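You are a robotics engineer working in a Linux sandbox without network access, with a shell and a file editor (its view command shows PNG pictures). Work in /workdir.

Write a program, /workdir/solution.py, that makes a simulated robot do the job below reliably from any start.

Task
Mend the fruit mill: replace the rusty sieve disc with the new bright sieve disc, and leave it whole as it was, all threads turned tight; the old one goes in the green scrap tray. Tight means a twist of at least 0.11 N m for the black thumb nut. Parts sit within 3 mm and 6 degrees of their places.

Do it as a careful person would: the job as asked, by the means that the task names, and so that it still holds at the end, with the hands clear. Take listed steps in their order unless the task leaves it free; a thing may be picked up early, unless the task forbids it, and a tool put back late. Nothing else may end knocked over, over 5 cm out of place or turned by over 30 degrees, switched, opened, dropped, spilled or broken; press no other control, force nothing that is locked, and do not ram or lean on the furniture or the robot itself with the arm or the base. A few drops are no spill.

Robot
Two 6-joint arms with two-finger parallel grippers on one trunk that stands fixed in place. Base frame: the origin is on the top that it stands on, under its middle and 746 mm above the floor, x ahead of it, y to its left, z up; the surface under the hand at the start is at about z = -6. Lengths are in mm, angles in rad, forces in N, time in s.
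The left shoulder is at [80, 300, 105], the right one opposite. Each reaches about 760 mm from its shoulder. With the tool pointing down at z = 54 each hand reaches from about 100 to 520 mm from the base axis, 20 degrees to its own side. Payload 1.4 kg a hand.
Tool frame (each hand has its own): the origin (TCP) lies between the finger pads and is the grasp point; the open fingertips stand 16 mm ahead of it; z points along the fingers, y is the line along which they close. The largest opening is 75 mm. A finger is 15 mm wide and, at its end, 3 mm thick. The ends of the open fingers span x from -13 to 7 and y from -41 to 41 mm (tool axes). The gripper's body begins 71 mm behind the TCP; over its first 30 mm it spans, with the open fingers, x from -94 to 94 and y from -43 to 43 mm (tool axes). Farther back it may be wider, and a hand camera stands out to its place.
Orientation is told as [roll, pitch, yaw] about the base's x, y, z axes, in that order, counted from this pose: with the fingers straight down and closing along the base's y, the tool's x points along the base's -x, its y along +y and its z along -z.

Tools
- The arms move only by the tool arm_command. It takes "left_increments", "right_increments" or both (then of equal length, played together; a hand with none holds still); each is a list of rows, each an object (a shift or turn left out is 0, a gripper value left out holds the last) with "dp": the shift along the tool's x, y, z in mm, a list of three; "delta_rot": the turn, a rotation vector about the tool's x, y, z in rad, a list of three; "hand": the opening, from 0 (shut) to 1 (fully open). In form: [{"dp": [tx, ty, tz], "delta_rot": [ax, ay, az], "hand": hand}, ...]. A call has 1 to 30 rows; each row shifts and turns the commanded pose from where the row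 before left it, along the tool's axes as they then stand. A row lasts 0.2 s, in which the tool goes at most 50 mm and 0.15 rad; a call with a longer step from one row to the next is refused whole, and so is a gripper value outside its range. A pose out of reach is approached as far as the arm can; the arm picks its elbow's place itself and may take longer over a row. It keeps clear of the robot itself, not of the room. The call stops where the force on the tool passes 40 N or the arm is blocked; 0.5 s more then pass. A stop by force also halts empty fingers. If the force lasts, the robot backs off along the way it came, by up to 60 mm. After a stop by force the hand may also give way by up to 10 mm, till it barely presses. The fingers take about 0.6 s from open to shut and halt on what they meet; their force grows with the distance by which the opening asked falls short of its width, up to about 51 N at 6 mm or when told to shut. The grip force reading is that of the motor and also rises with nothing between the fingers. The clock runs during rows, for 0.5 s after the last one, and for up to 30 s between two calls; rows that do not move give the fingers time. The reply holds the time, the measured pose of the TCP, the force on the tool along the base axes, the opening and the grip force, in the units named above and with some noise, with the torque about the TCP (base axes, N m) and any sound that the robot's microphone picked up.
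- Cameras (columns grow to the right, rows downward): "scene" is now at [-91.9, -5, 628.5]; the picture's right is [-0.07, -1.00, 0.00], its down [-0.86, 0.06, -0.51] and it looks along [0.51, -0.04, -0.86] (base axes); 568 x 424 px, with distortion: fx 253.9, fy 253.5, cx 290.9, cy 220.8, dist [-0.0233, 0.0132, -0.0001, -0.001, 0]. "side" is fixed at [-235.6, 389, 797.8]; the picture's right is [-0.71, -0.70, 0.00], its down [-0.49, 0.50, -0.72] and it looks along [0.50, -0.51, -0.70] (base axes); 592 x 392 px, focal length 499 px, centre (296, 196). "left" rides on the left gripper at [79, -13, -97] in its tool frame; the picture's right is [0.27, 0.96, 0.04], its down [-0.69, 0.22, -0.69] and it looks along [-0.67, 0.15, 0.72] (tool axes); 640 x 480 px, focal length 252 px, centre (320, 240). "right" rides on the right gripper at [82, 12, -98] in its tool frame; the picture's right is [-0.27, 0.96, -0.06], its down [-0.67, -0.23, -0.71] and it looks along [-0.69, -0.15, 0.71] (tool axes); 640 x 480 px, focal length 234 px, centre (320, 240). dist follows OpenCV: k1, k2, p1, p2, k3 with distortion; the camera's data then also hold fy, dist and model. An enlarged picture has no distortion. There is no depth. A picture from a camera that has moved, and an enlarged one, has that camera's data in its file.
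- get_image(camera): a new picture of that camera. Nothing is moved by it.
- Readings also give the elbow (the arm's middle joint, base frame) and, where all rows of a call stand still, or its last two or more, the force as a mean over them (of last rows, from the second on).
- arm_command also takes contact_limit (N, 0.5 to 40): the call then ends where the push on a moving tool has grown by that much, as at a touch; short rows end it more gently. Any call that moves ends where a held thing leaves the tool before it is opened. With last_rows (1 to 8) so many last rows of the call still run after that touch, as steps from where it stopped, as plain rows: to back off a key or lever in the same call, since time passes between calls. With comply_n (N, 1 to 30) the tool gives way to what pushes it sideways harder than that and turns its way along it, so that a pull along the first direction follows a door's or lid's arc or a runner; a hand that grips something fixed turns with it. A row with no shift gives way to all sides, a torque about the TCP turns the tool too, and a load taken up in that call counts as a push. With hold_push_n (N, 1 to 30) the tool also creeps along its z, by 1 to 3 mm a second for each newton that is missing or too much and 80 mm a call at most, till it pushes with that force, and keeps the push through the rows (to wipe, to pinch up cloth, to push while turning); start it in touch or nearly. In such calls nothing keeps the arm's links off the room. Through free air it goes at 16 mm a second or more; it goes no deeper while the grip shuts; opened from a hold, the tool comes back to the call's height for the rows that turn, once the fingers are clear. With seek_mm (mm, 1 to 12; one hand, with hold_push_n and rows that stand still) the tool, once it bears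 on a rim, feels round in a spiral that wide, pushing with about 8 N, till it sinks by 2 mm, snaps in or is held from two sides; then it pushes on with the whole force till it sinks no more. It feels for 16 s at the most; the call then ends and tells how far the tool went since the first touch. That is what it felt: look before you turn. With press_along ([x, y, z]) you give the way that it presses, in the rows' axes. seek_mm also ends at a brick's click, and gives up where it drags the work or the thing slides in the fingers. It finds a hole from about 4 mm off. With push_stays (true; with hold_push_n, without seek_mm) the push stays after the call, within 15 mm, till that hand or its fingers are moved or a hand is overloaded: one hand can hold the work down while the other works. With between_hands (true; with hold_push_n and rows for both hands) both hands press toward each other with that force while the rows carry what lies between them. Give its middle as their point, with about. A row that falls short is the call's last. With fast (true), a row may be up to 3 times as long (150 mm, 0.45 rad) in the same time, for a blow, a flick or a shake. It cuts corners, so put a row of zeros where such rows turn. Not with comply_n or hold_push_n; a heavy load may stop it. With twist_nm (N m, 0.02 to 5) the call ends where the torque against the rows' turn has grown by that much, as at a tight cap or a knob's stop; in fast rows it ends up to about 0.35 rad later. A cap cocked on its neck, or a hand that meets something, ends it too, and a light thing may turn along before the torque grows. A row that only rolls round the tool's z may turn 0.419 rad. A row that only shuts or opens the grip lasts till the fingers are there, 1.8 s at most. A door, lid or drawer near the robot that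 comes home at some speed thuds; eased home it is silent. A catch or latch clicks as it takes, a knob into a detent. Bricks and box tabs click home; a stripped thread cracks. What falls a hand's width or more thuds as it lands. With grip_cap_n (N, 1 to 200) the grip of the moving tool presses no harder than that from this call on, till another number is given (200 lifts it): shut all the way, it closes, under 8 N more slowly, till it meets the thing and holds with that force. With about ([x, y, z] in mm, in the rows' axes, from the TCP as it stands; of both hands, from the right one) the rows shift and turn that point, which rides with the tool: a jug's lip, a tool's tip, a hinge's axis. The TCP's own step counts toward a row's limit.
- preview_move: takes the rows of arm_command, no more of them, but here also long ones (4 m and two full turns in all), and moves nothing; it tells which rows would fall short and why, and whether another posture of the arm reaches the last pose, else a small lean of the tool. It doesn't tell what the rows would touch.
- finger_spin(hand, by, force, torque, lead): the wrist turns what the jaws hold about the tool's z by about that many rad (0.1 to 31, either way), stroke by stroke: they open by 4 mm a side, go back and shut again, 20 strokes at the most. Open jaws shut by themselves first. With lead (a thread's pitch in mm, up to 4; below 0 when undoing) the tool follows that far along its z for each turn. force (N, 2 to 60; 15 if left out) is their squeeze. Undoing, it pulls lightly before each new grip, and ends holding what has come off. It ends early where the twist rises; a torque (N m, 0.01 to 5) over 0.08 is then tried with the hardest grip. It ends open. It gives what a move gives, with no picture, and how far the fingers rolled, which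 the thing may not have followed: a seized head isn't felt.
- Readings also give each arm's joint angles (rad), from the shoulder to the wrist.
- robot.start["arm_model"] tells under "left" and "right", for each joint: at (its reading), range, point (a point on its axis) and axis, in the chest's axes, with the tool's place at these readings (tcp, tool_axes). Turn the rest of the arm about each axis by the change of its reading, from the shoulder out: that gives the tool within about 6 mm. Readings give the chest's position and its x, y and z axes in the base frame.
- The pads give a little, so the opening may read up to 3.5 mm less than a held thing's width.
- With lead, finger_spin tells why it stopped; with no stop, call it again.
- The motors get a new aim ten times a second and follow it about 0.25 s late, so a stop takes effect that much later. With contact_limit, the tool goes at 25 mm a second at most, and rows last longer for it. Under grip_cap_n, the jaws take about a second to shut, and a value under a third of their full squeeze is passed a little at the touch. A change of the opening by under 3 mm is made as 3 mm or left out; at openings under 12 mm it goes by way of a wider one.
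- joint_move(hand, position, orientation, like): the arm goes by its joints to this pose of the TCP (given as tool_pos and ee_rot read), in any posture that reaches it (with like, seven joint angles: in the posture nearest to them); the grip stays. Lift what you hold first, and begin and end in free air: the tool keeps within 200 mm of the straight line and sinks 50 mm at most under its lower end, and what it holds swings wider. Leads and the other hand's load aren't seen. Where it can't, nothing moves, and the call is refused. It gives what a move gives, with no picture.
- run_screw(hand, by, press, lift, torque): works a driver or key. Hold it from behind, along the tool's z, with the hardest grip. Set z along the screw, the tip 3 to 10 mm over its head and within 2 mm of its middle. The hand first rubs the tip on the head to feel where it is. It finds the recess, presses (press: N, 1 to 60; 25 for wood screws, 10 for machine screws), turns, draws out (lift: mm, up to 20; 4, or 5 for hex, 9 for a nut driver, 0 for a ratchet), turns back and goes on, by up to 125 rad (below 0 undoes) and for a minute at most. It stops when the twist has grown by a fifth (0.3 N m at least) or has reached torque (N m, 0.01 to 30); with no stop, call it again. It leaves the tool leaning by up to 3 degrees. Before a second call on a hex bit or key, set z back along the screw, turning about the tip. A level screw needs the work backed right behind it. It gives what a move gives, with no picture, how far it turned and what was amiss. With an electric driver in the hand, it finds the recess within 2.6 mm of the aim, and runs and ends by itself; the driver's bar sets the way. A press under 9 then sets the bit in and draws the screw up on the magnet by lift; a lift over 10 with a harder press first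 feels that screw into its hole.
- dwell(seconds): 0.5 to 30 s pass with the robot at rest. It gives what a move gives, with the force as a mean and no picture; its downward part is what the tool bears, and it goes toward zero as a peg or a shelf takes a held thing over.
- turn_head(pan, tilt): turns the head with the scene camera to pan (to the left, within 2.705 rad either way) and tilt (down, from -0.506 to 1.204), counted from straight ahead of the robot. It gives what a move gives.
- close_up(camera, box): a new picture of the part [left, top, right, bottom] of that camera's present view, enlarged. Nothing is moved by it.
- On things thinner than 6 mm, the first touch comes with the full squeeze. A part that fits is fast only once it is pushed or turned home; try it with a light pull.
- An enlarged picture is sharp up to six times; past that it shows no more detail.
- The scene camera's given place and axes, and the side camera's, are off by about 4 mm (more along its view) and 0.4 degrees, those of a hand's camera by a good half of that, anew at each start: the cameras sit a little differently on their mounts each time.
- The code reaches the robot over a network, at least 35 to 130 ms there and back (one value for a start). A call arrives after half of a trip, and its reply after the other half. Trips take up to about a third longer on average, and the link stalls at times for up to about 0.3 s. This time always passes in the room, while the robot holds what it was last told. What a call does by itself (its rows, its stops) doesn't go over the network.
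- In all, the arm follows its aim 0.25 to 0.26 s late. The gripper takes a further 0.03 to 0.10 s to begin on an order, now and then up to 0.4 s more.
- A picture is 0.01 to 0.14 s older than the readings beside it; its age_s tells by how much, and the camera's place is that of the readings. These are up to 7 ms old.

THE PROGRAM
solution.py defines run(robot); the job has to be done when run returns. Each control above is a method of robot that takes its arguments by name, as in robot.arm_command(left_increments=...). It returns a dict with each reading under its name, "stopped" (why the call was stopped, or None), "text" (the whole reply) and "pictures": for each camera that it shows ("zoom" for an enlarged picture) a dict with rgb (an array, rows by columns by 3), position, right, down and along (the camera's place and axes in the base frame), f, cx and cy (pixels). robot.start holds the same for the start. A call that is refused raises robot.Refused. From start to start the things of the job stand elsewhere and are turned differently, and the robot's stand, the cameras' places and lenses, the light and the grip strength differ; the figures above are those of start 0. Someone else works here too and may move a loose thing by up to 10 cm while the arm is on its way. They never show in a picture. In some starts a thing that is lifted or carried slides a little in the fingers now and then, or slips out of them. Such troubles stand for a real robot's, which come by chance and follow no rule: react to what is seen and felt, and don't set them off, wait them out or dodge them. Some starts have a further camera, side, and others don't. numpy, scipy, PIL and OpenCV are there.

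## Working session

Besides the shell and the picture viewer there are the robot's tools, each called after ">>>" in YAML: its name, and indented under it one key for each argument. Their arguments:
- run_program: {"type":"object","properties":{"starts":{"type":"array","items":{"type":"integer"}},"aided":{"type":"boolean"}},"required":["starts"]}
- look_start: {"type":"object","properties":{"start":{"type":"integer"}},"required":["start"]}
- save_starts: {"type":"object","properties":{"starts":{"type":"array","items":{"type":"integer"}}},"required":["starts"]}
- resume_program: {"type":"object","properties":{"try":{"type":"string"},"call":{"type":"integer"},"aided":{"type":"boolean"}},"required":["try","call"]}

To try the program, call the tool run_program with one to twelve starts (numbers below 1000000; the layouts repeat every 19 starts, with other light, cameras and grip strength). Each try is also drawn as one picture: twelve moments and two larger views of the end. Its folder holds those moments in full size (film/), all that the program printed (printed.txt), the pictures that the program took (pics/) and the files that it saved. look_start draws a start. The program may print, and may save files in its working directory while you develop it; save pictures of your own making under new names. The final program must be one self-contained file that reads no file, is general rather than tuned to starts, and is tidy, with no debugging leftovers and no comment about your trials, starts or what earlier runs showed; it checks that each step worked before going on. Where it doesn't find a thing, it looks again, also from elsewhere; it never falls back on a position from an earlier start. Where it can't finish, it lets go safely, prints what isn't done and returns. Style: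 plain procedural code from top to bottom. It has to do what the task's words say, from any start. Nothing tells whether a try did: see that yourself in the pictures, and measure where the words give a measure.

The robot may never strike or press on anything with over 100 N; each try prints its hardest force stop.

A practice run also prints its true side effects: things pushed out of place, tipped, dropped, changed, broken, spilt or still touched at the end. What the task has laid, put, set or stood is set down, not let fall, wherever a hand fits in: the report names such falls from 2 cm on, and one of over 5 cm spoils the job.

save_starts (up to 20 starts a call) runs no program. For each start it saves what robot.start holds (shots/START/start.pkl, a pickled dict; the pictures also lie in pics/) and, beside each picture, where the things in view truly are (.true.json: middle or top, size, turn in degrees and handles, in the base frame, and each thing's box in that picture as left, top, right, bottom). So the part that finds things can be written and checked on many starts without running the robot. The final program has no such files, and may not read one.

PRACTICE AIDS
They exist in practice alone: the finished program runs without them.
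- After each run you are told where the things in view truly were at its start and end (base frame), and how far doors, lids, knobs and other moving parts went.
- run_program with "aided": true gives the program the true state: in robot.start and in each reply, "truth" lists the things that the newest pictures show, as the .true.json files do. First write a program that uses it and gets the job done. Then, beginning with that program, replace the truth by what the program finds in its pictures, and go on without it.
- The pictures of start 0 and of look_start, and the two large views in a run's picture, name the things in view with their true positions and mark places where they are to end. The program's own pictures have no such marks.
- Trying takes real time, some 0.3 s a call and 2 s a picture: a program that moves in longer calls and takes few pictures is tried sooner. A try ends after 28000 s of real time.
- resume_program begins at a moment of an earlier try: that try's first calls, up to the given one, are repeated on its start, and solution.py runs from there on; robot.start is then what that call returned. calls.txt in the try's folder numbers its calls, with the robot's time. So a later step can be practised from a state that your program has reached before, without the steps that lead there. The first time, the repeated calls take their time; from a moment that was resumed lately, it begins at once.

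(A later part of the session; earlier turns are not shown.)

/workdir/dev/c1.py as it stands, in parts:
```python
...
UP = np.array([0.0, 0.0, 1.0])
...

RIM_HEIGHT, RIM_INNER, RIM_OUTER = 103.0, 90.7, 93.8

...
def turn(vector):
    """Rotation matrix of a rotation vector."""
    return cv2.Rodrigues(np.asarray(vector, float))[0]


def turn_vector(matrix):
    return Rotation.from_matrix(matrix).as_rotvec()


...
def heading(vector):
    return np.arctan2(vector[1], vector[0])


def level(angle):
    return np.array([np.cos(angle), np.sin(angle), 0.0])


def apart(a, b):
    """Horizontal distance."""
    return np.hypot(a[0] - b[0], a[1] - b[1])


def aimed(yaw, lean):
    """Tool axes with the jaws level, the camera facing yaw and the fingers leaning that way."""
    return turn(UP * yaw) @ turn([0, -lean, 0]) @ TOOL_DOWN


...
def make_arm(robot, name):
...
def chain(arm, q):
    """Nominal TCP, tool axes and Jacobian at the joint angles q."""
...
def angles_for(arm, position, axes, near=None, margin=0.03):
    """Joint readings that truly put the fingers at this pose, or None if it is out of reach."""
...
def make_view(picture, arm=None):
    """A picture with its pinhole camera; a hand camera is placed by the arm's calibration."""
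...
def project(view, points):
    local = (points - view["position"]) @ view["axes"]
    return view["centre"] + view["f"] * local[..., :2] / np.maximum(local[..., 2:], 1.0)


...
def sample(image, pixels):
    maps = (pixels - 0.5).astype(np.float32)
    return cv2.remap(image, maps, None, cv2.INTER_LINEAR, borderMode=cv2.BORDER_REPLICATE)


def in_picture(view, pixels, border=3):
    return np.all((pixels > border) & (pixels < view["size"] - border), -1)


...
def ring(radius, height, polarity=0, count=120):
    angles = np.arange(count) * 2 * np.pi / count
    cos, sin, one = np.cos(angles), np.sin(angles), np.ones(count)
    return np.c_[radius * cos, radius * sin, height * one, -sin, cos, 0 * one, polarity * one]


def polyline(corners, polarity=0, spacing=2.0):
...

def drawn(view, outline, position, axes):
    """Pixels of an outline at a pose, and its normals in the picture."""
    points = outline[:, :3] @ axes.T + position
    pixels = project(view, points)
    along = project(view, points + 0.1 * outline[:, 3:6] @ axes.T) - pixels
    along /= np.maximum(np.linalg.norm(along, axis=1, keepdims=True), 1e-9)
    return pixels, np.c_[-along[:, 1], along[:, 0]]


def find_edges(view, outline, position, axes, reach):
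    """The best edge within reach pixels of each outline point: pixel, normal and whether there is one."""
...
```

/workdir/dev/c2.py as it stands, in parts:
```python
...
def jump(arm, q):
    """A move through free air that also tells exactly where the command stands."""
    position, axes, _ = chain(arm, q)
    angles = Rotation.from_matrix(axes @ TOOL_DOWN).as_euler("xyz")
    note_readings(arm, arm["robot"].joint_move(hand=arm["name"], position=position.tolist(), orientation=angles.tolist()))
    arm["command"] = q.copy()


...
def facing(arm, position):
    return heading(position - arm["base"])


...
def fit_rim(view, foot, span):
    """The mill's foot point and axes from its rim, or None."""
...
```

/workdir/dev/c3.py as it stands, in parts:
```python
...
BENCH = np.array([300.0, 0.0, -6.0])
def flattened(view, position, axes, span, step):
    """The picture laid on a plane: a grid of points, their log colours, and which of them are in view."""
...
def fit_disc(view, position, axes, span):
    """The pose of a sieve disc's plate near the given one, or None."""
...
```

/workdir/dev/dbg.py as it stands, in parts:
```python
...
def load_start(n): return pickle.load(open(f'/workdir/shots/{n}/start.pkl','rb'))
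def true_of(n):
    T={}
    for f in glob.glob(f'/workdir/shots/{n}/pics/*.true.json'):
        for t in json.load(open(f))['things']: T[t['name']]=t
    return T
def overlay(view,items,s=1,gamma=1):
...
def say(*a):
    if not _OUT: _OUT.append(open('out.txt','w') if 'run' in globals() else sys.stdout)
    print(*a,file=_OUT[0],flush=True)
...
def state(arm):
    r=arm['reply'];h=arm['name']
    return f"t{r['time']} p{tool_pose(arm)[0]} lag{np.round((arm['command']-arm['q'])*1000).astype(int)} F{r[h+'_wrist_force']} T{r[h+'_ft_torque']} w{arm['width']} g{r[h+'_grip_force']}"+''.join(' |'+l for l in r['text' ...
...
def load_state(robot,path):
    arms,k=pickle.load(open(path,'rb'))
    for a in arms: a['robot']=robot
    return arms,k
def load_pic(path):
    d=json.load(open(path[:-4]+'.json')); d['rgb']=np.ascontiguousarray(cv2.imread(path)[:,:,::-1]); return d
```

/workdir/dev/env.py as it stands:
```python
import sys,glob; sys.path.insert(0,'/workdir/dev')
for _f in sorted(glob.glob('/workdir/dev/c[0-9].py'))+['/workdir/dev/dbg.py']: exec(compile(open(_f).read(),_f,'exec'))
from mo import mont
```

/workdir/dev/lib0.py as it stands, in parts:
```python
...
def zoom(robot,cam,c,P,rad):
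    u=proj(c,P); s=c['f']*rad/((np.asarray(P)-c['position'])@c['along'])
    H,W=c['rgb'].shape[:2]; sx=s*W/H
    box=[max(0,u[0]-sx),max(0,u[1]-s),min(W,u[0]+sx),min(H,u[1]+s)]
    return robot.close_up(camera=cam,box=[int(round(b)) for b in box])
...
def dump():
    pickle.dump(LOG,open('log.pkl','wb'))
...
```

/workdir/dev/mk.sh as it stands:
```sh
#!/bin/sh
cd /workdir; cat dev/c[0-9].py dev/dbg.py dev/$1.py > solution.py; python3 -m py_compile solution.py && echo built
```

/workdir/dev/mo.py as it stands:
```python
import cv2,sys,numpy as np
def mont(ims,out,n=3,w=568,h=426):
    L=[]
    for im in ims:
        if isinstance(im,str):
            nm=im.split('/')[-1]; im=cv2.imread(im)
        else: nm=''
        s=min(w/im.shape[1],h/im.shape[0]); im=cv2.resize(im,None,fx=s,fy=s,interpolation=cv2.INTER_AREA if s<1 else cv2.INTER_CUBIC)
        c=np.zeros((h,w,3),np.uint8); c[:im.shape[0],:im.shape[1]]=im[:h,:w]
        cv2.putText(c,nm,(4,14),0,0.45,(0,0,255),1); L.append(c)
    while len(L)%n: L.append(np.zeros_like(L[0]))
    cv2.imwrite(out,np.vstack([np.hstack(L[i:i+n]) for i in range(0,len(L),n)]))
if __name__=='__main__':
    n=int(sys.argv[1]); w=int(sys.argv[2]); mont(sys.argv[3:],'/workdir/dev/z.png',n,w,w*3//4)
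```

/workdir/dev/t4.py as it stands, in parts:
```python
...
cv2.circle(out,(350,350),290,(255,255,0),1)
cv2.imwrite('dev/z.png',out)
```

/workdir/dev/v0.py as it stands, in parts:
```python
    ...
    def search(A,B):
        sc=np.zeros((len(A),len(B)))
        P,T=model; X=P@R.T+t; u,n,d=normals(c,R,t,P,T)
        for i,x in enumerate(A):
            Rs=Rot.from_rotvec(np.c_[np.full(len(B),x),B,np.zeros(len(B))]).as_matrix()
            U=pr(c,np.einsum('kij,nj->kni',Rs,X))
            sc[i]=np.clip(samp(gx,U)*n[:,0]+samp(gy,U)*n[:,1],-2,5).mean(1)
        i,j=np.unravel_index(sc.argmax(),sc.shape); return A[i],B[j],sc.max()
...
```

```bash
cd /workdir; for n in 4 8; do echo == $n; grep "^gripped\|^lifted\|^away\|^mid\|^up\|^down" runs/012_start$n/out.txt | sed -E 's/ lag.* w([0-9.]+) g([0-9.]+)/ w\1 g\2/; s/array//g; s/  */ /g' | cut -c1-110 | head -14; done; cat > dev/t6.py <<'EOF'
exec(open('/workdir/dev/env.py').read())
# rim dimensions with the disc as the reference
R=[]
for n in range(12):
    arms,K=load_state(None,f'keep/012_start{n}/state.pkl'); a=arms[0]; foot=K['foot']
    fs=sorted(glob.glob(f'keep/012_start{n}/pics/*zoom.png'))[1:1+len(K['S'])]
    for f,S in zip(fs,K['S']):
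        a['q']=S[0]; v=make_view(load_pic(f),a)
        r=fit_disc(v,foot+UP*38,np.eye(3),15); nd=v['n']; m=fit_rim(v,foot,.03)
        if r and m:
            top=m[0]+m[1][:,2]*RIM_HEIGHT
            R.append(np.r_[n,top-v['position'],r[0]-v['position'],m[1][:,2],r[1][:,2],nd,v['n']])
R=np.array(R); print(len(R))
def res(x): return (R[:,1:4]*x[0]-R[:,4:7]-x[1]*(R[:,7:10]+R[:,10:13])/2).ravel()
x=least_squares(res,[1,65],loss='soft_l1',f_scale=.3).x; print(x[0],x[1],np.abs(res(x)).reshape(-1,3).mean(0),np.abs(res(x)).max(), np.degrees(np.abs(R[:,7:9]-R[:,10:12])).mean(0),R[:,13].min(),R[:,14].min())
EOF
python3 dev/t6.py; ls keep/012_start8/pics/*zoom.png | tail -9
```

```text
== 4
gripped t53.8 p[338.6 315.79 22.06] w19.7 g55.6 ([357.0, 317.0, 12.0], ([-15., 0., 15.]), 0) (([ 2.47, 0.43, 1
lifted t55.6 p[337.35 316.17 71.6 ] w19.7 g55.3 ([355.0, 317.0, 61.0], ([-14., -0., 15.]), 0) (([ 2.38, 0.06, 
up t57.7 p[336.8 316.59 191.45] w19.7 g56.1 ([353.0, 317.0, 182.0], ([-13., -1., 14.]), 0)
away t60.5 p[199.54 475.36 179.12] w19.7 g55.7 ([218.0, 478.0, 168.0], ([-10., -13., 14.]), 1) (([ 2.51, 0.32,
mid t73.0 p[325.4 154.52 198.41] w19.7 g56.2 ([339.0, 153.0, 188.0], ([-9., 5., 14.]), 0) (([ 2.43, 0.3 , 18.2
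up t75.3 p[337.74 313.68 191.34] w19.7 g56.2 ([354.0, 312.0, 181.0], ([-13., -2., 14.]), 1)
away t78.2 p[198.62 476.03 180.5 ] w19.7 g56.0 ([217.0, 479.0, 169.0], ([-10., -12., 15.]), 1) (([ 2.64, 0.32,
mid t90.8 p[326.3 154.41 199. ] w19.7 g55.9 ([340.0, 153.0, 188.0], ([-9., 5., 14.]), 0) (([ 2.65, 0.15, 18.16
up t93.0 p[339.27 314.47 192.7 ] w19.4 g55.9 ([356.0, 313.0, 176.0], ([-11., -2., 21.]), 0)
away t95.8 p[199.95 475.5 180.76] w19.4 g56.3 ([219.0, 479.0, 163.0], ([ -9., -13., 21.]), 1) (([ 3.72, 0.57, 
mid t108.4 p[325.43 153.54 199.22] w19.4 g56.1 ([340.0, 152.0, 182.0], ([-8., 6., 20.]), 1) None
down t115.8 p[337.03 315.18 27.12] w19.4 g55.6 ([356.0, 315.0, 12.0], ([-13., -1., 20.]), 0)
== 8
gripped t41.9 p[288.73 273.54 18.08] w19.8 g57.9 ([287.0, 275.0, 9.0], ([4., 1., 8.]), 0) (([ 1.98, -0.26, 19.
lifted t43.7 p[289.31 274. 67.42] w19.8 g58.4 ([288.0, 275.0, 58.0], ([4., 1., 9.]), 0) (([ 2.03, 0.05, 18.86]
up t45.8 p[289.86 273.59 186.37] w19.4 g57.0 ([288.0, 274.0, 172.0], ([ 6., 0., 13.]), 1)
away t48.9 p[199.52 475.37 182.38] w19.4 g56.3 ([196.0, 482.0, 166.0], ([ 2., 7., 17.]), 2) (([ 3.44, -0.71, 2
mid t61.6 p[327.26 153.03 198.31] w19.4 g56.6 ([325.0, 153.0, 184.0], ([ 6., -1., 13.]), 1) (([ 3.52, -0.22, 2
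up t63.5 p[291.26 273.13 189.18] w19.4 g56.5 ([289.0, 273.0, 174.0], ([ 7., -0., 14.]), 1)
away t66.7 p[198.8 475.66 180.43] w19.4 g56.4 ([195.0, 482.0, 163.0], ([ 2., 7., 18.]), 2) (([ 3.43, -0.61, 21
mid t79.3 p[326.45 153.04 197.7 ] w19.4 g56.7 ([324.0, 152.0, 183.0], ([ 6., -2., 14.]), 1) (([ 2.4 , -0.5 , 2
up t81.1 p[289.75 272.44 188.49] w19.4 g56.6 ([287.0, 272.0, 174.0], ([ 7., -1., 13.]), 1)
away t84.3 p[199.11 476.16 180.02] w19.4 g56.4 ([195.0, 482.0, 163.0], ([ 3., 7., 17.]), 2) (([ 3.61, -0.65, 2
mid t96.9 p[326.57 153.66 197.3 ] w19.4 g55.5 ([324.0, 153.0, 178.0], ([ 8., -2., 18.]), 2) (([ 3.55, -0.6 , 2
down t103.9 p[286.19 273.34 27.46] w19.4 g55.4 ([284.0, 274.0, 9.0], ([ 7., 0., 17.]), 0)
73
1.0009711482869244 64.79556046663312 [0.08 0.09 0.12] 0.8622885228315198 [0.15 0.18] 42.0 110.0
keep/012_start8/pics/027_zoom.png
keep/012_start8/pics/032_zoom.png
keep/012_start8/pics/035_zoom.png
keep/012_start8/pics/039_zoom.png
keep/012_start8/pics/043_zoom.png
keep/012_start8/pics/047_zoom.png
keep/012_start8/pics/051_zoom.png
keep/012_start8/pics/055_zoom.png
keep/012_start8/pics/059_zoom.png
```

```bash
cd /workdir; cat > dev/e10.py <<'EOF'
import re
def park(arm):
    side=1 if arm['name']=='left' else -1
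    return arm['base']+level(side*0.9)*200+UP*215, aimed(side*0.9,0.3)
def run(robot):
    arms=[make_arm(robot,h) for h in('left','right')]
    for a in arms: jump(a,angles_for(a,*park(a)))
    a=arms[0]; D=[]
    for z in (15,60,120,200):
      for lean in (0.0,0.3,0.55):
        out=[]
        for d in (-1.2,-.6,0,.6,1.2):
            p,R,_=chain(a,a['command']); rows=[]; rs=np.arange(300,95,-10.)
            for r in rs:
                P,A=a['base']+level(.9)*r+UP*z,aimed(.9+d,lean)
                rows.append({"dp":(R.T@(P-p)).tolist(),"delta_rot":turn_vector(R.T@A).tolist()}); p,R=P,A
            t=robot.preview_move(left_increments=rows)['text']
            m=re.search(r"row (\d+): the arm would meet",t)
            if not D: say(t[:600])
            rr=rs[int(m.group(1))-1] if m else 0
            out.append(rr); D.append((z,lean,d,rr,t))
        say(z,lean,np.array(out))
    pickle.dump(D,open('D.pkl','wb'))
EOF
dev/mk.sh e10
```

```text
built
```

>>> run_program:
  starts: [1]
  aided: true

```text
start 1: the program ran to its end; ended at 11 s after 62 calls; force stops 0; side effects: none; picture: runs/013_start1/film.png
truly, at the start (base frame, mm): steel fruit mill middle [261.0, 45.0, 59.0], turned -116.0 degrees; bright sieve disc middle [304.0, 334.0, 14.0], turned 88.0 degrees; paddle crank middle [237.0, -5.0, 84.0], turned -116.0 degrees; black thumb nut middle [243.0, 7.0, 117.0], turned -116.0 degrees; rusty sieve disc middle [243.0, 7.0, 39.0], turned -116.0 degrees; scrap top [419.0, -267.0, 0.0], turned -73.0 degrees; green scrap tray middle [419.0, -267.0, 7.0], turned -73.0 degrees; sieve board middle [325.0, 330.0, 0.0], turned -102.0 degrees; fruit mill leaflet middle [636.0, -262.0, 128.0], turned -82.0 degrees
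truly, at the end (base frame, mm): steel fruit mill middle [261.0, 45.0, 59.0], turned -116.0 degrees; bright sieve disc middle [304.0, 334.0, 14.0], turned 88.0 degrees; paddle crank middle [237.0, -5.0, 84.0], turned -116.0 degrees; black thumb nut middle [243.0, 7.0, 117.0], turned -116.0 degrees; rusty sieve disc middle [243.0, 7.0, 39.0], turned -116.0 degrees; scrap top [419.0, -267.0, 0.0], turned -73.0 degrees; sieve board middle [325.0, 330.0, 0.0], turned -102.0 degrees; green scrap tray middle [419.0, -267.0, 7.0], turned -73.0 degrees
```

```bash
cd /workdir; cat runs/013_start1/out.txt | cut -c1-600
```

```text
left hand would fall short: row 20, 21 (row 20: the arm would meet the robot's body; short by 12.0 mm and 0.0 rad; no clear posture reaches the last pose from here; it does with the tool turned by [-0.506, 0.157, 0.0] rad about the base axes)
15 0.0 [110. 140. 160. 130. 140.]
15 0.3 [120. 150. 190. 140. 130.]
15 0.55 [140. 210. 190. 150. 130.]
60 0.0 [120. 120. 140. 120. 120.]
60 0.3 [130. 140. 180. 120. 130.]
60 0.55 [130. 150. 210. 110. 130.]
120 0.0 [100.   0.   0.   0. 100.]
120 0.3 [100.   0. 100.   0. 100.]
120 0.55 [  0.   0. 160.   0.   0.]
200 0.0 [0 0 0 0 0]
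200 0.3 [0 0 0 0 0]
200 0.55 [0 0 0 0 0]
```

```bash
cd /workdir; sed -i 's/103.0, 90.7, 93.8/103.0, 90.8, 93.9/' dev/c1.py; cat > dev/t7.py <<'EOF'
exec(open('/workdir/dev/env.py').read())
V=[]
for n in range(12):
    arms,K=load_state(None,f'keep/012_start{n}/state.pkl'); a=arms[0]; foot=K['foot']
    fs=sorted(glob.glob(f'keep/012_start{n}/pics/*zoom.png'))[1:1+len(K['S'])]
    yaw=np.radians(true_of(n)['paddle crank']['yaw'])
    for f,S in zip(fs,K['S']):
        a['q']=S[0]; v=make_view(load_pic(f),a); m=fit_rim(v,foot,.03)
        if m:
            v['position']=(v['position']-m[0])@m[1]; v['axes']=m[1].T@v['axes']; v['start']=n; v['yaw']=yaw; del v['image']; V.append(v)
pickle.dump(V[:40],open('dev/V0.pkl','wb'));pickle.dump(V[40:],open('dev/V1.pkl','wb'))
rows=[]
for z in (39,50,60,100,114,138):
    g=np.arange(-85,85.01,.4); X,Y=np.meshgrid(g,g[100:-100]); acc=0; w=0
    for v in V:
        if v['start']!=9: continue
        px=project(v,np.dstack([X,Y,0*X+z])@turn(UP*v['yaw']).T); ok=in_picture(v,px)[...,None]
        acc=acc+sample(v['rgb'],px)*ok*1.; w=w+ok
    im=np.ascontiguousarray((acc/np.maximum(w,1)).astype(np.uint8)[:,:,::-1]); cv2.putText(im,str(z),(5,15),0,.5,(0,255,0))
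    for x in range(-80,81,10):
        for y in range(-40,41,10): cv2.circle(im,(int((x+85)/.4),int((y+45)/.4)),1,(0,255,0),-1)
    rows.append(cv2.resize(im,None,fx=1.5,fy=1.5))
cv2.imwrite('dev/z.png',np.vstack([np.hstack(rows[i:i+2]) for i in (0,2,4)]))
EOF
python3 dev/t7.py; python3 -c "
import json;print([t for t in json.load(open('/workdir/shots/9/pics/000_scene.true.json'))['things'] if 'crank' in t['name'] or 'nut' in t['name'] or 'disc' in t['name'] or 'tray' in t['name'] or 'scrap' in t['name']])"
```

```text
[{'name': 'bright sieve disc', 'centre': [219.0, 403.0, 12.0], 'size': [116.0, 116.0, 18.0], 'yaw': 135.0, 'tilt': 0, 'foot_top_z': [3.0, 21.0], 'box': [83, 224, 129, 279]}, {'name': 'paddle crank', 'centre': [247.0, 36.0, 82.0], 'size': [129.0, 40.0, 97.0], 'yaw': -70.0, 'tilt': 1, 'foot_top_z': [33.0, 132.0], 'box': [262, 180, 331, 237]}, {'name': 'black thumb nut', 'centre': [242.0, 48.0, 115.0], 'size': [28.0, 28.0, 14.0], 'yaw': -70.0, 'tilt': 0, 'foot_top_z': [108.0, 122.0], 'box': [285, 194, 300, 210]}, {'name': 'rusty sieve disc', 'centre': [242.0, 48.0, 37.0], 'size': [116.0, 116.0, 18.0], 'yaw': -70.0, 'tilt': 0, 'foot_top_z': [28.0, 46.0], 'box': [261, 191, 321, 247]}, {'name': 'scrap', 'top': [334.0, -231.0, -2.0], 'size': [164.0, 164.0], 'yaw': -91.0}, {'name': 'green scrap tray', 'centre': [334.0, -231.0, 5.0], 'size': [170.0, 170.0, 22.0], 'yaw': -91.0, 'tilt': 0, 'foot_top_z': [-6.0, 16.0], 'box': [373, 128, 466, 210]}]
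```

View /workdir/dev/z.png

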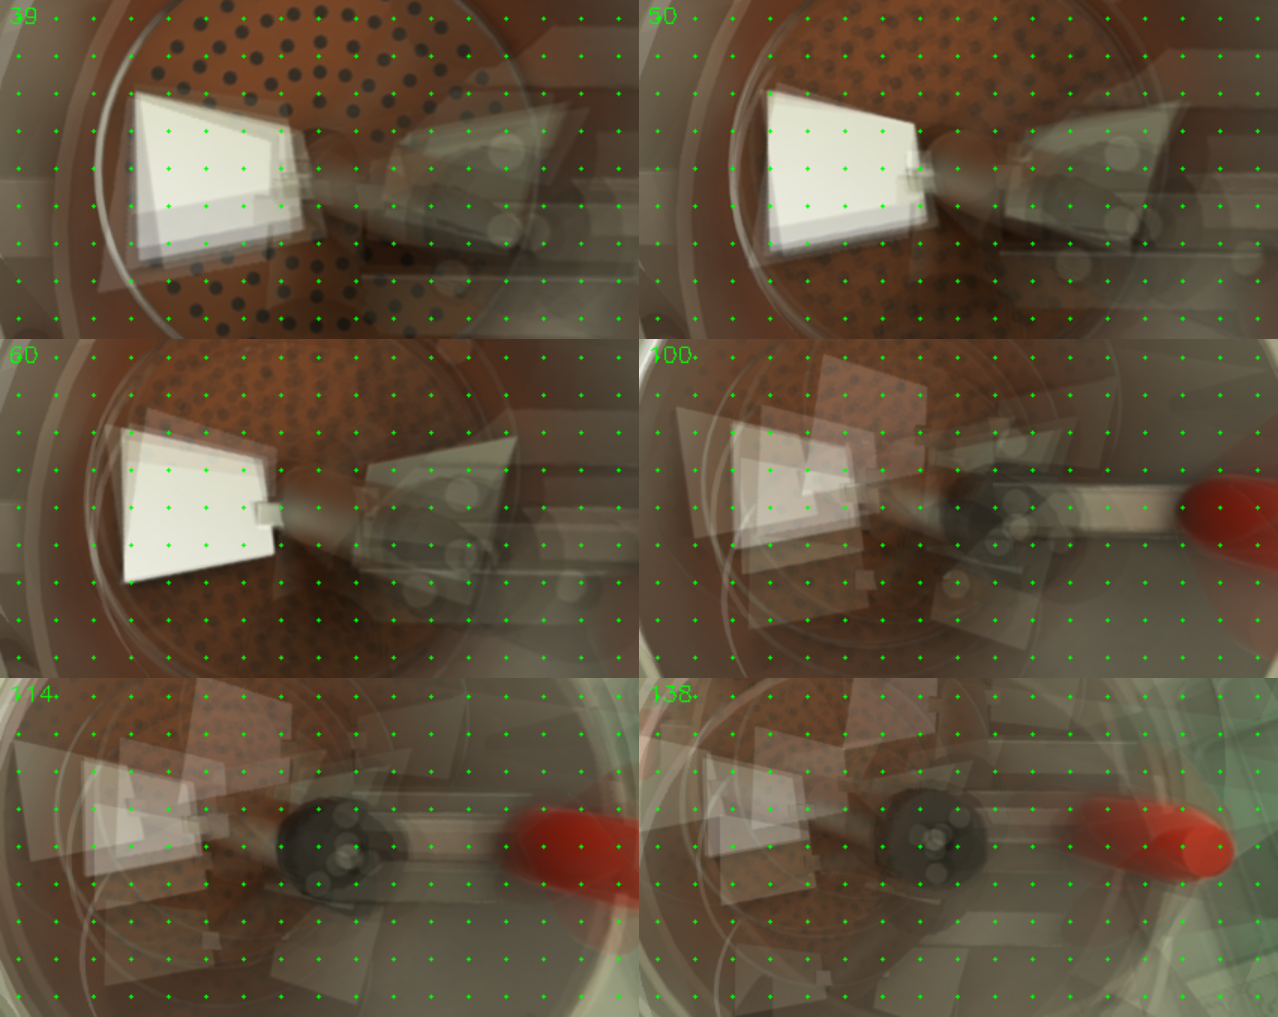

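```bash
cd /workdir; python3 - <<'EOF'
s=open('dev/c1.py').read()
s=s.replace('''def drawn(view''','''def flanks(eye, radius, low, high, polarity=0, x=0.0):
    """The two side lines of an upright cylinder as seen from the eye."""
    middle = np.array([x, 0.0, 0.0])
    toward, spread = heading(eye - middle), np.arccos(min(radius / apart(eye, middle), 1.0))
    a, b = (middle + radius * level(toward + side * spread) for side in (1, -1))
    return np.vstack([polyline([a + UP * low, a + UP * high], polarity, 1.5),
                      polyline([b + UP * high, b + UP * low], polarity, 1.5)])


def drawn(view''')
open('dev/c1.py','w').write(s)
EOF
cat > dev/t8.py <<'EOF'
exec(open('/workdir/dev/env.py').read())
V=pickle.load(open('dev/V0.pkl','rb'))+pickle.load(open('dev/V1.pkl','rb'))
for v in V: v['image']=cv2.GaussianBlur(v['rgb'].astype(np.float32),(0,0),.8)
arms,K=load_state(None,'keep/011_start1/state.pkl'); a=arms[0]; foot=K['foot']; a['q']=angles_for(a,foot+UP*150,aimed(facing(a,foot),.3))
v=make_view(load_pic('keep/011_start1/pics/228_zoom.png'),a); m=fit_rim(v,foot,.03)
for n in (228,229):
    v=make_view(load_pic(f'keep/011_start1/pics/{n}_zoom.png'),a); v['position']=(v['position']-m[0])@m[1]; v['axes']=m[1].T@v['axes']; v['start']=12; v['yaw']=np.radians(-115); V.append(v)
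def seg(a,b,n=12):
    a,b=np.array(a,float),np.array(b,float); s=(np.arange(n)+1.5)/(n+2); d=(b-a)/np.linalg.norm(b-a)
    return np.c_[a+(b-a)*s[:,None],np.tile(d,(n,1)),np.zeros(n)]
def model(g,eye,off):
    C=g[:12].reshape(4,3); L=[]
    for sg in (1,-1):
        c=C*[sg,sg,1]; L+=[seg(c[0],c[1]),seg(c[1],c[2]),seg(c[2],c[3])]
        L.append(seg([25,sg*g[12],g[13]],[55,sg*g[12],g[13]]))
    L.append(flanks(eye,g[15],58,76,0,g[14])); r=ring(g[16],g[17],0,16); r[:,0]+=g[14]; L.append(r)
    L.append(flanks(eye,g[18],14,38))
    if off: L+=[ring(g[18],g[19],0,60),ring(g[20],g[19],1,30)]
    return np.vstack(L)
g0=np.array([-14,-12,-3,-50,-20,-10,-52,20,8,-13,12,8,7,48,68,10,7,86,11,62,4.5])
x=np.r_[g0,np.zeros(13*5)]
def pose(x,v):
    o=x[21+5*v['start']:][:5]; return np.array([o[0],o[1],52]),turn([o[2]/100,o[3]/100,0])@turn(UP*(v['yaw']+o[4]/100))
def outl(x,v):
    p,R=pose(x,v); return model(x[:21],(v['position']-p)@R,v['start']==12),p,R
for reach in (8,5,3,2):
    M=[find_edges(v,*outl(x,v),reach) for v in V]
    def res(x):
        r=[]
        for v,(e,nm,ok) in zip(V,M):
            o,p,R=outl(x,v); r.append(((project(v,o[:,:3]@R.T+p)-e)*nm).sum(1)[ok])
        return np.concatenate(r+[x[21:]*.5,(x[:21]-g0)*.1])
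    for it in range(3):
        r=res(x); J=np.array([res(x+1e-3*u)-r for u in np.eye(len(x))]).T*1e3 if it==0 else J
        w=1/((reach/5)**2+r**2); x=x-np.linalg.solve(J.T@(J*w[:,None]),J.T@(w*r))
    print(reach,np.median(np.abs(res(x))),x[:21])
print(x[21:].reshape(-1,5).T)
mont([overlay(v,[outl(x,v)],2) for v in (V[9],V[30],V[-2],V[-1])],'dev/z.png',2,720,540)
EOF
time python3 dev/t8.py
```

```text
8 0.33913213885588106 [-14.17 -12.59  -1.42 -50.2  -20.24  -8.94 -52.19  20.31   9.33 -12.92  12.38   9.11   5.95  45.98  66.32  10.77   6.85  86.19  10.06  62.46   4.57]
5 0.27430171486437216 [-14.2  -12.59  -1.4  -50.17 -20.26  -8.98 -52.2   20.26   9.31 -12.93  12.33   9.2    5.9   45.92  66.27  10.8    6.93  86.18   9.99  62.64   4.57]
3 0.2329603999956489 [-14.19 -12.58  -1.42 -50.17 -20.24  -8.98 -52.19  20.26   9.32 -12.93  12.32   9.26   5.91  45.91  66.27  10.82   6.93  86.17   9.98  62.69   4.58]
2 0.1854308964874315 [-14.17 -12.57  -1.41 -50.18 -20.22  -9.01 -52.18  20.26   9.32 -12.94  12.31   9.26   5.91  45.9   66.3   10.83   6.92  86.14   9.98  62.71   4.57]
[[-0.03  0.06 -0.05  0.06  0.12  0.03 -0.02  0.   -0.01  0.01  0.03 -0.02  0.37]
 [ 0.05  0.14  0.08  0.02  0.1   0.07  0.02  0.07 -0.03  0.04  0.06  0.06  0.78]
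 [ 1.08  1.17  0.82  0.71  1.23  1.19  0.69  0.84  0.36  0.83  1.15  0.99  2.21]
 [ 0.71 -0.47  0.25 -1.12 -0.63 -0.29  0.77  0.57  0.33  0.22 -0.31 -0.12 -1.27]
 [ 0.37  4.16  2.25 -1.46  2.13 -2.6  -1.83  1.17 -2.39  1.42  0.55 -3.77  5.35]]
real	0m21.693s
user	0m22.378s
sys	0m0.285s
```

View /workdir/dev/z.png

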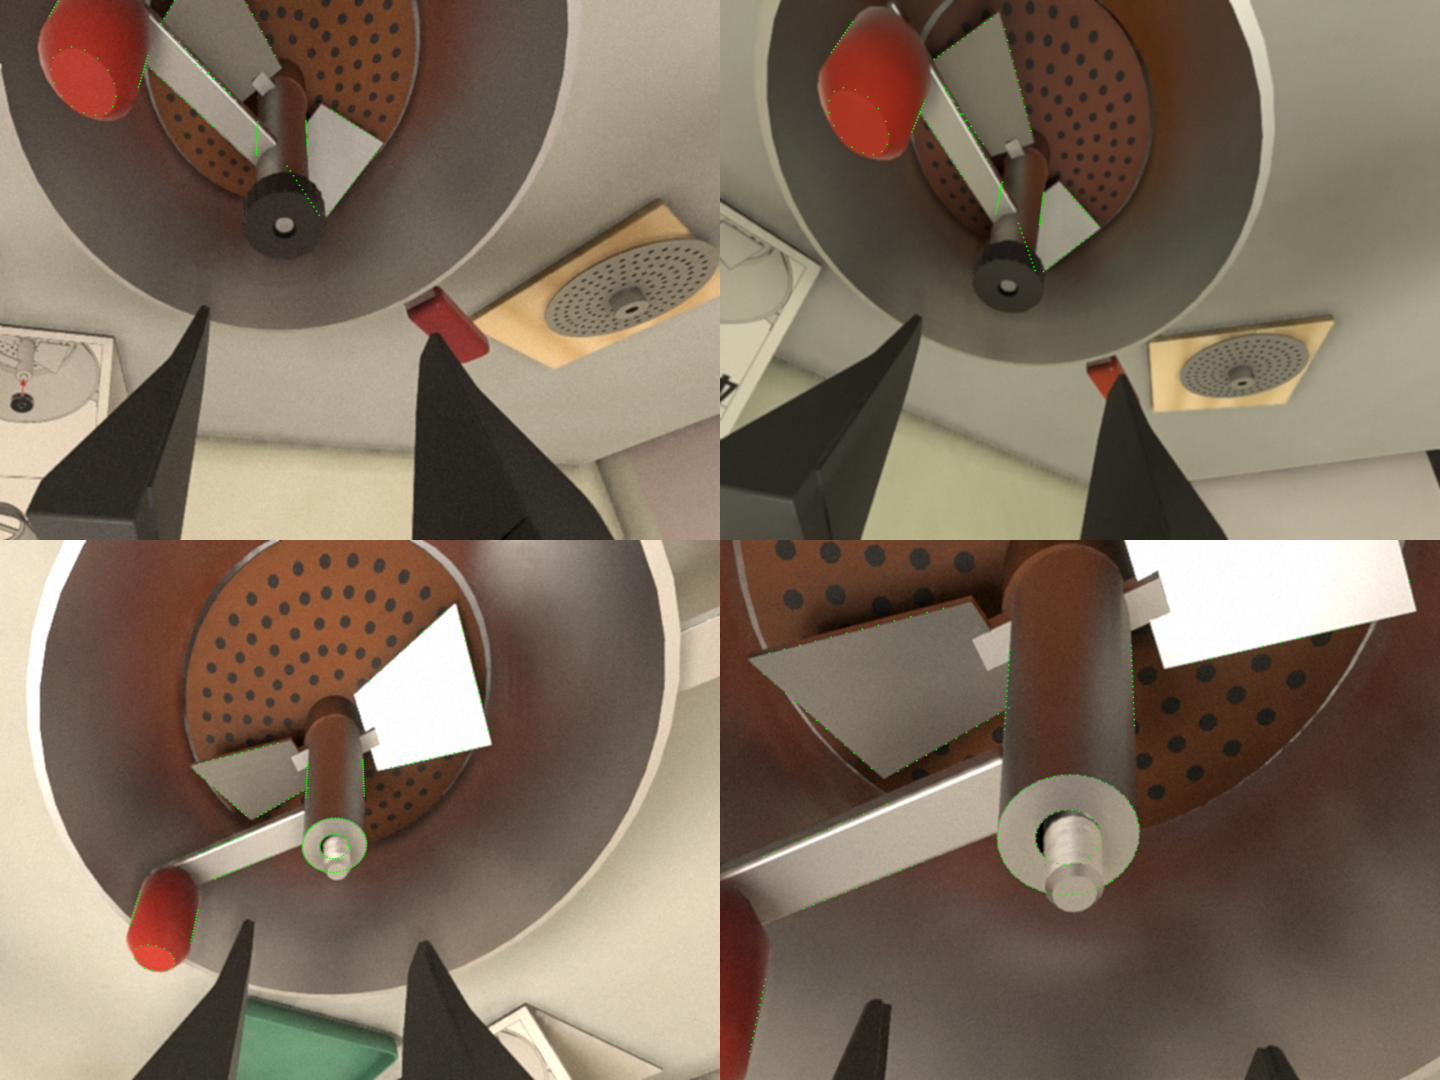

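```bash
cd /workdir; cat > dev/t9.py <<'EOF'
exec(open('/workdir/dev/env.py').read())
rows=[]
for n in range(19):
    s=load_start(n); T=true_of(n); nut=np.array(T['black thumb nut']['centre']); yaw=np.radians(T['paddle crank']['yaw']); o=[]
    for c in('scene','side','right'):
        v=make_view(s['pictures'][c]); P,C,ok=flattened(v,BENCH,np.eye(3),400,5); tab=np.median(C[ok],0)
        P,C,ok=flattened(v,np.array(T['scrap']['top']),np.eye(3),60,5); C=C[ok]-tab
        g=np.percentile(C[:,1]-C[:,0],85) if len(C) else 0
        k=(C[:,1]-C[:,0])>g*.7; br=np.median(C[k].mean(1)) if k.any() else 0
        P,C,ok=flattened(v,nut-level(yaw)*150-UP*17,np.eye(3),15,3); C=C[ok]-tab
        r=np.percentile(C[:,0]-C[:,1],85) if len(C) else 0
        P,C,ok=flattened(v,nut-UP*83,np.eye(3),40,3); C=C[ok]-tab
        u=np.percentile(C[:,0]-C[:,1],85) if len(C) else 0
        o+=[tab[1]-tab[0],tab.mean(),g,br,r,u]
    rows.append(o)
print(np.array(rows))
EOF
python3 dev/t9.py
```

```text
[[ 0.06  4.89  0.39 -0.5   1.05  0.45 -0.02  4.99  0.39 -0.45  1.04  0.44 -0.02  4.67  0.42 -0.19  0.    0.43]
 [-0.07  5.11  0.36 -0.57  0.93  0.38  0.01  4.84  0.44 -0.43  0.98  0.36 -0.04  4.92  0.39 -0.46  0.    0.  ]
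 [ 0.    5.07  0.34 -0.67  0.96  0.37 -0.15  4.85  0.42 -0.54  1.11  0.37 -0.    4.85  0.31 -0.51  0.    0.  ]
 [-0.02  4.92  0.35 -0.36  0.93  0.33 -0.15  4.9   0.38 -0.38 -0.   -0.02 -0.04  4.88  0.22  0.01  0.    0.  ]
 [-0.11  4.96  0.33 -0.35  0.84  0.37 -0.04  4.95  0.42 -0.41  0.    0.34 -0.04  4.9   0.27 -0.14  0.    0.  ]
 [-0.07  4.92  0.35 -0.58  1.05  0.42  0.05  4.94  0.33 -0.56  0.76  0.39 -0.01  4.84  0.31 -0.44  0.    0.  ]
 [-0.03  5.06  0.38 -0.55  0.85  0.41  0.01  4.99  0.47 -0.52  0.98  0.82 -0.11  4.96  0.35 -0.32  0.    0.  ]
 [-0.1   4.91  0.34 -0.37  0.88  0.4  -0.04  4.69  0.35 -0.39 -0.02  0.38 -0.09  4.83  0.25 -0.09  0.    0.  ]
 [-0.06  4.95  0.39 -0.51  1.02  0.41 -0.09  4.86  0.38 -0.47  0.8   0.43 -0.11  4.87  0.39 -0.36  0.    0.45]
 [ 0.02  5.08  0.39 -0.45  1.09  0.42  0.04  5.14  0.3  -0.35  1.03  0.42 -0.07  4.89  0.32 -0.14  0.    0.  ]
 [-0.01  5.13  0.31 -0.45  0.93  0.36 -0.05  4.9   0.41 -0.37  0.    0.31  0.05  4.97  0.38 -0.22  0.   -0.01]
 [-0.1   5.01  0.31 -0.52  0.57  0.39 -0.02  4.78  0.37 -0.44  0.    0.35 -0.09  5.01  0.26 -0.5   0.    0.  ]
 [-0.11  5.1   0.31 -0.52  0.95  0.4  -0.02  4.96  0.41 -0.48  0.94  0.38 -0.15  4.95  0.27 -0.26  0.    0.  ]
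 [-0.08  4.87  0.39 -0.45  0.95  0.47 -0.03  4.91  0.35 -0.42  0.91  0.32  0.    4.86  0.24 -0.13  0.    0.  ]
 [ 0.03  4.9   0.25 -0.24  0.63  0.41  0.02  4.75  0.38 -0.34  1.04  0.36 -0.05  4.81  0.25 -0.05  0.    0.  ]
 [ 0.01  4.98  0.29 -0.6   0.96  0.37 -0.1   4.98  0.39 -0.57  1.17  0.41  0.02  4.9   0.35 -0.48  0.    0.46]
 [-0.01  4.94  0.31 -0.45  0.81  0.39 -0.01  4.83  0.37 -0.42  0.97  0.34  0.03  4.86  0.24 -0.24  0.    0.3 ]
 [-0.04  4.89  0.35 -0.34  1.25  0.45 -0.11  4.94  0.37 -0.31  0.94  0.37  0.03  4.94  0.18  0.03  0.    0.  ]
 [-0.04  5.07  0.27 -0.52  0.85  0.45  0.01  4.94  0.37 -0.54  0.9   0.02 -0.05  4.77  0.34 -0.34  0.    0.  ]]
```

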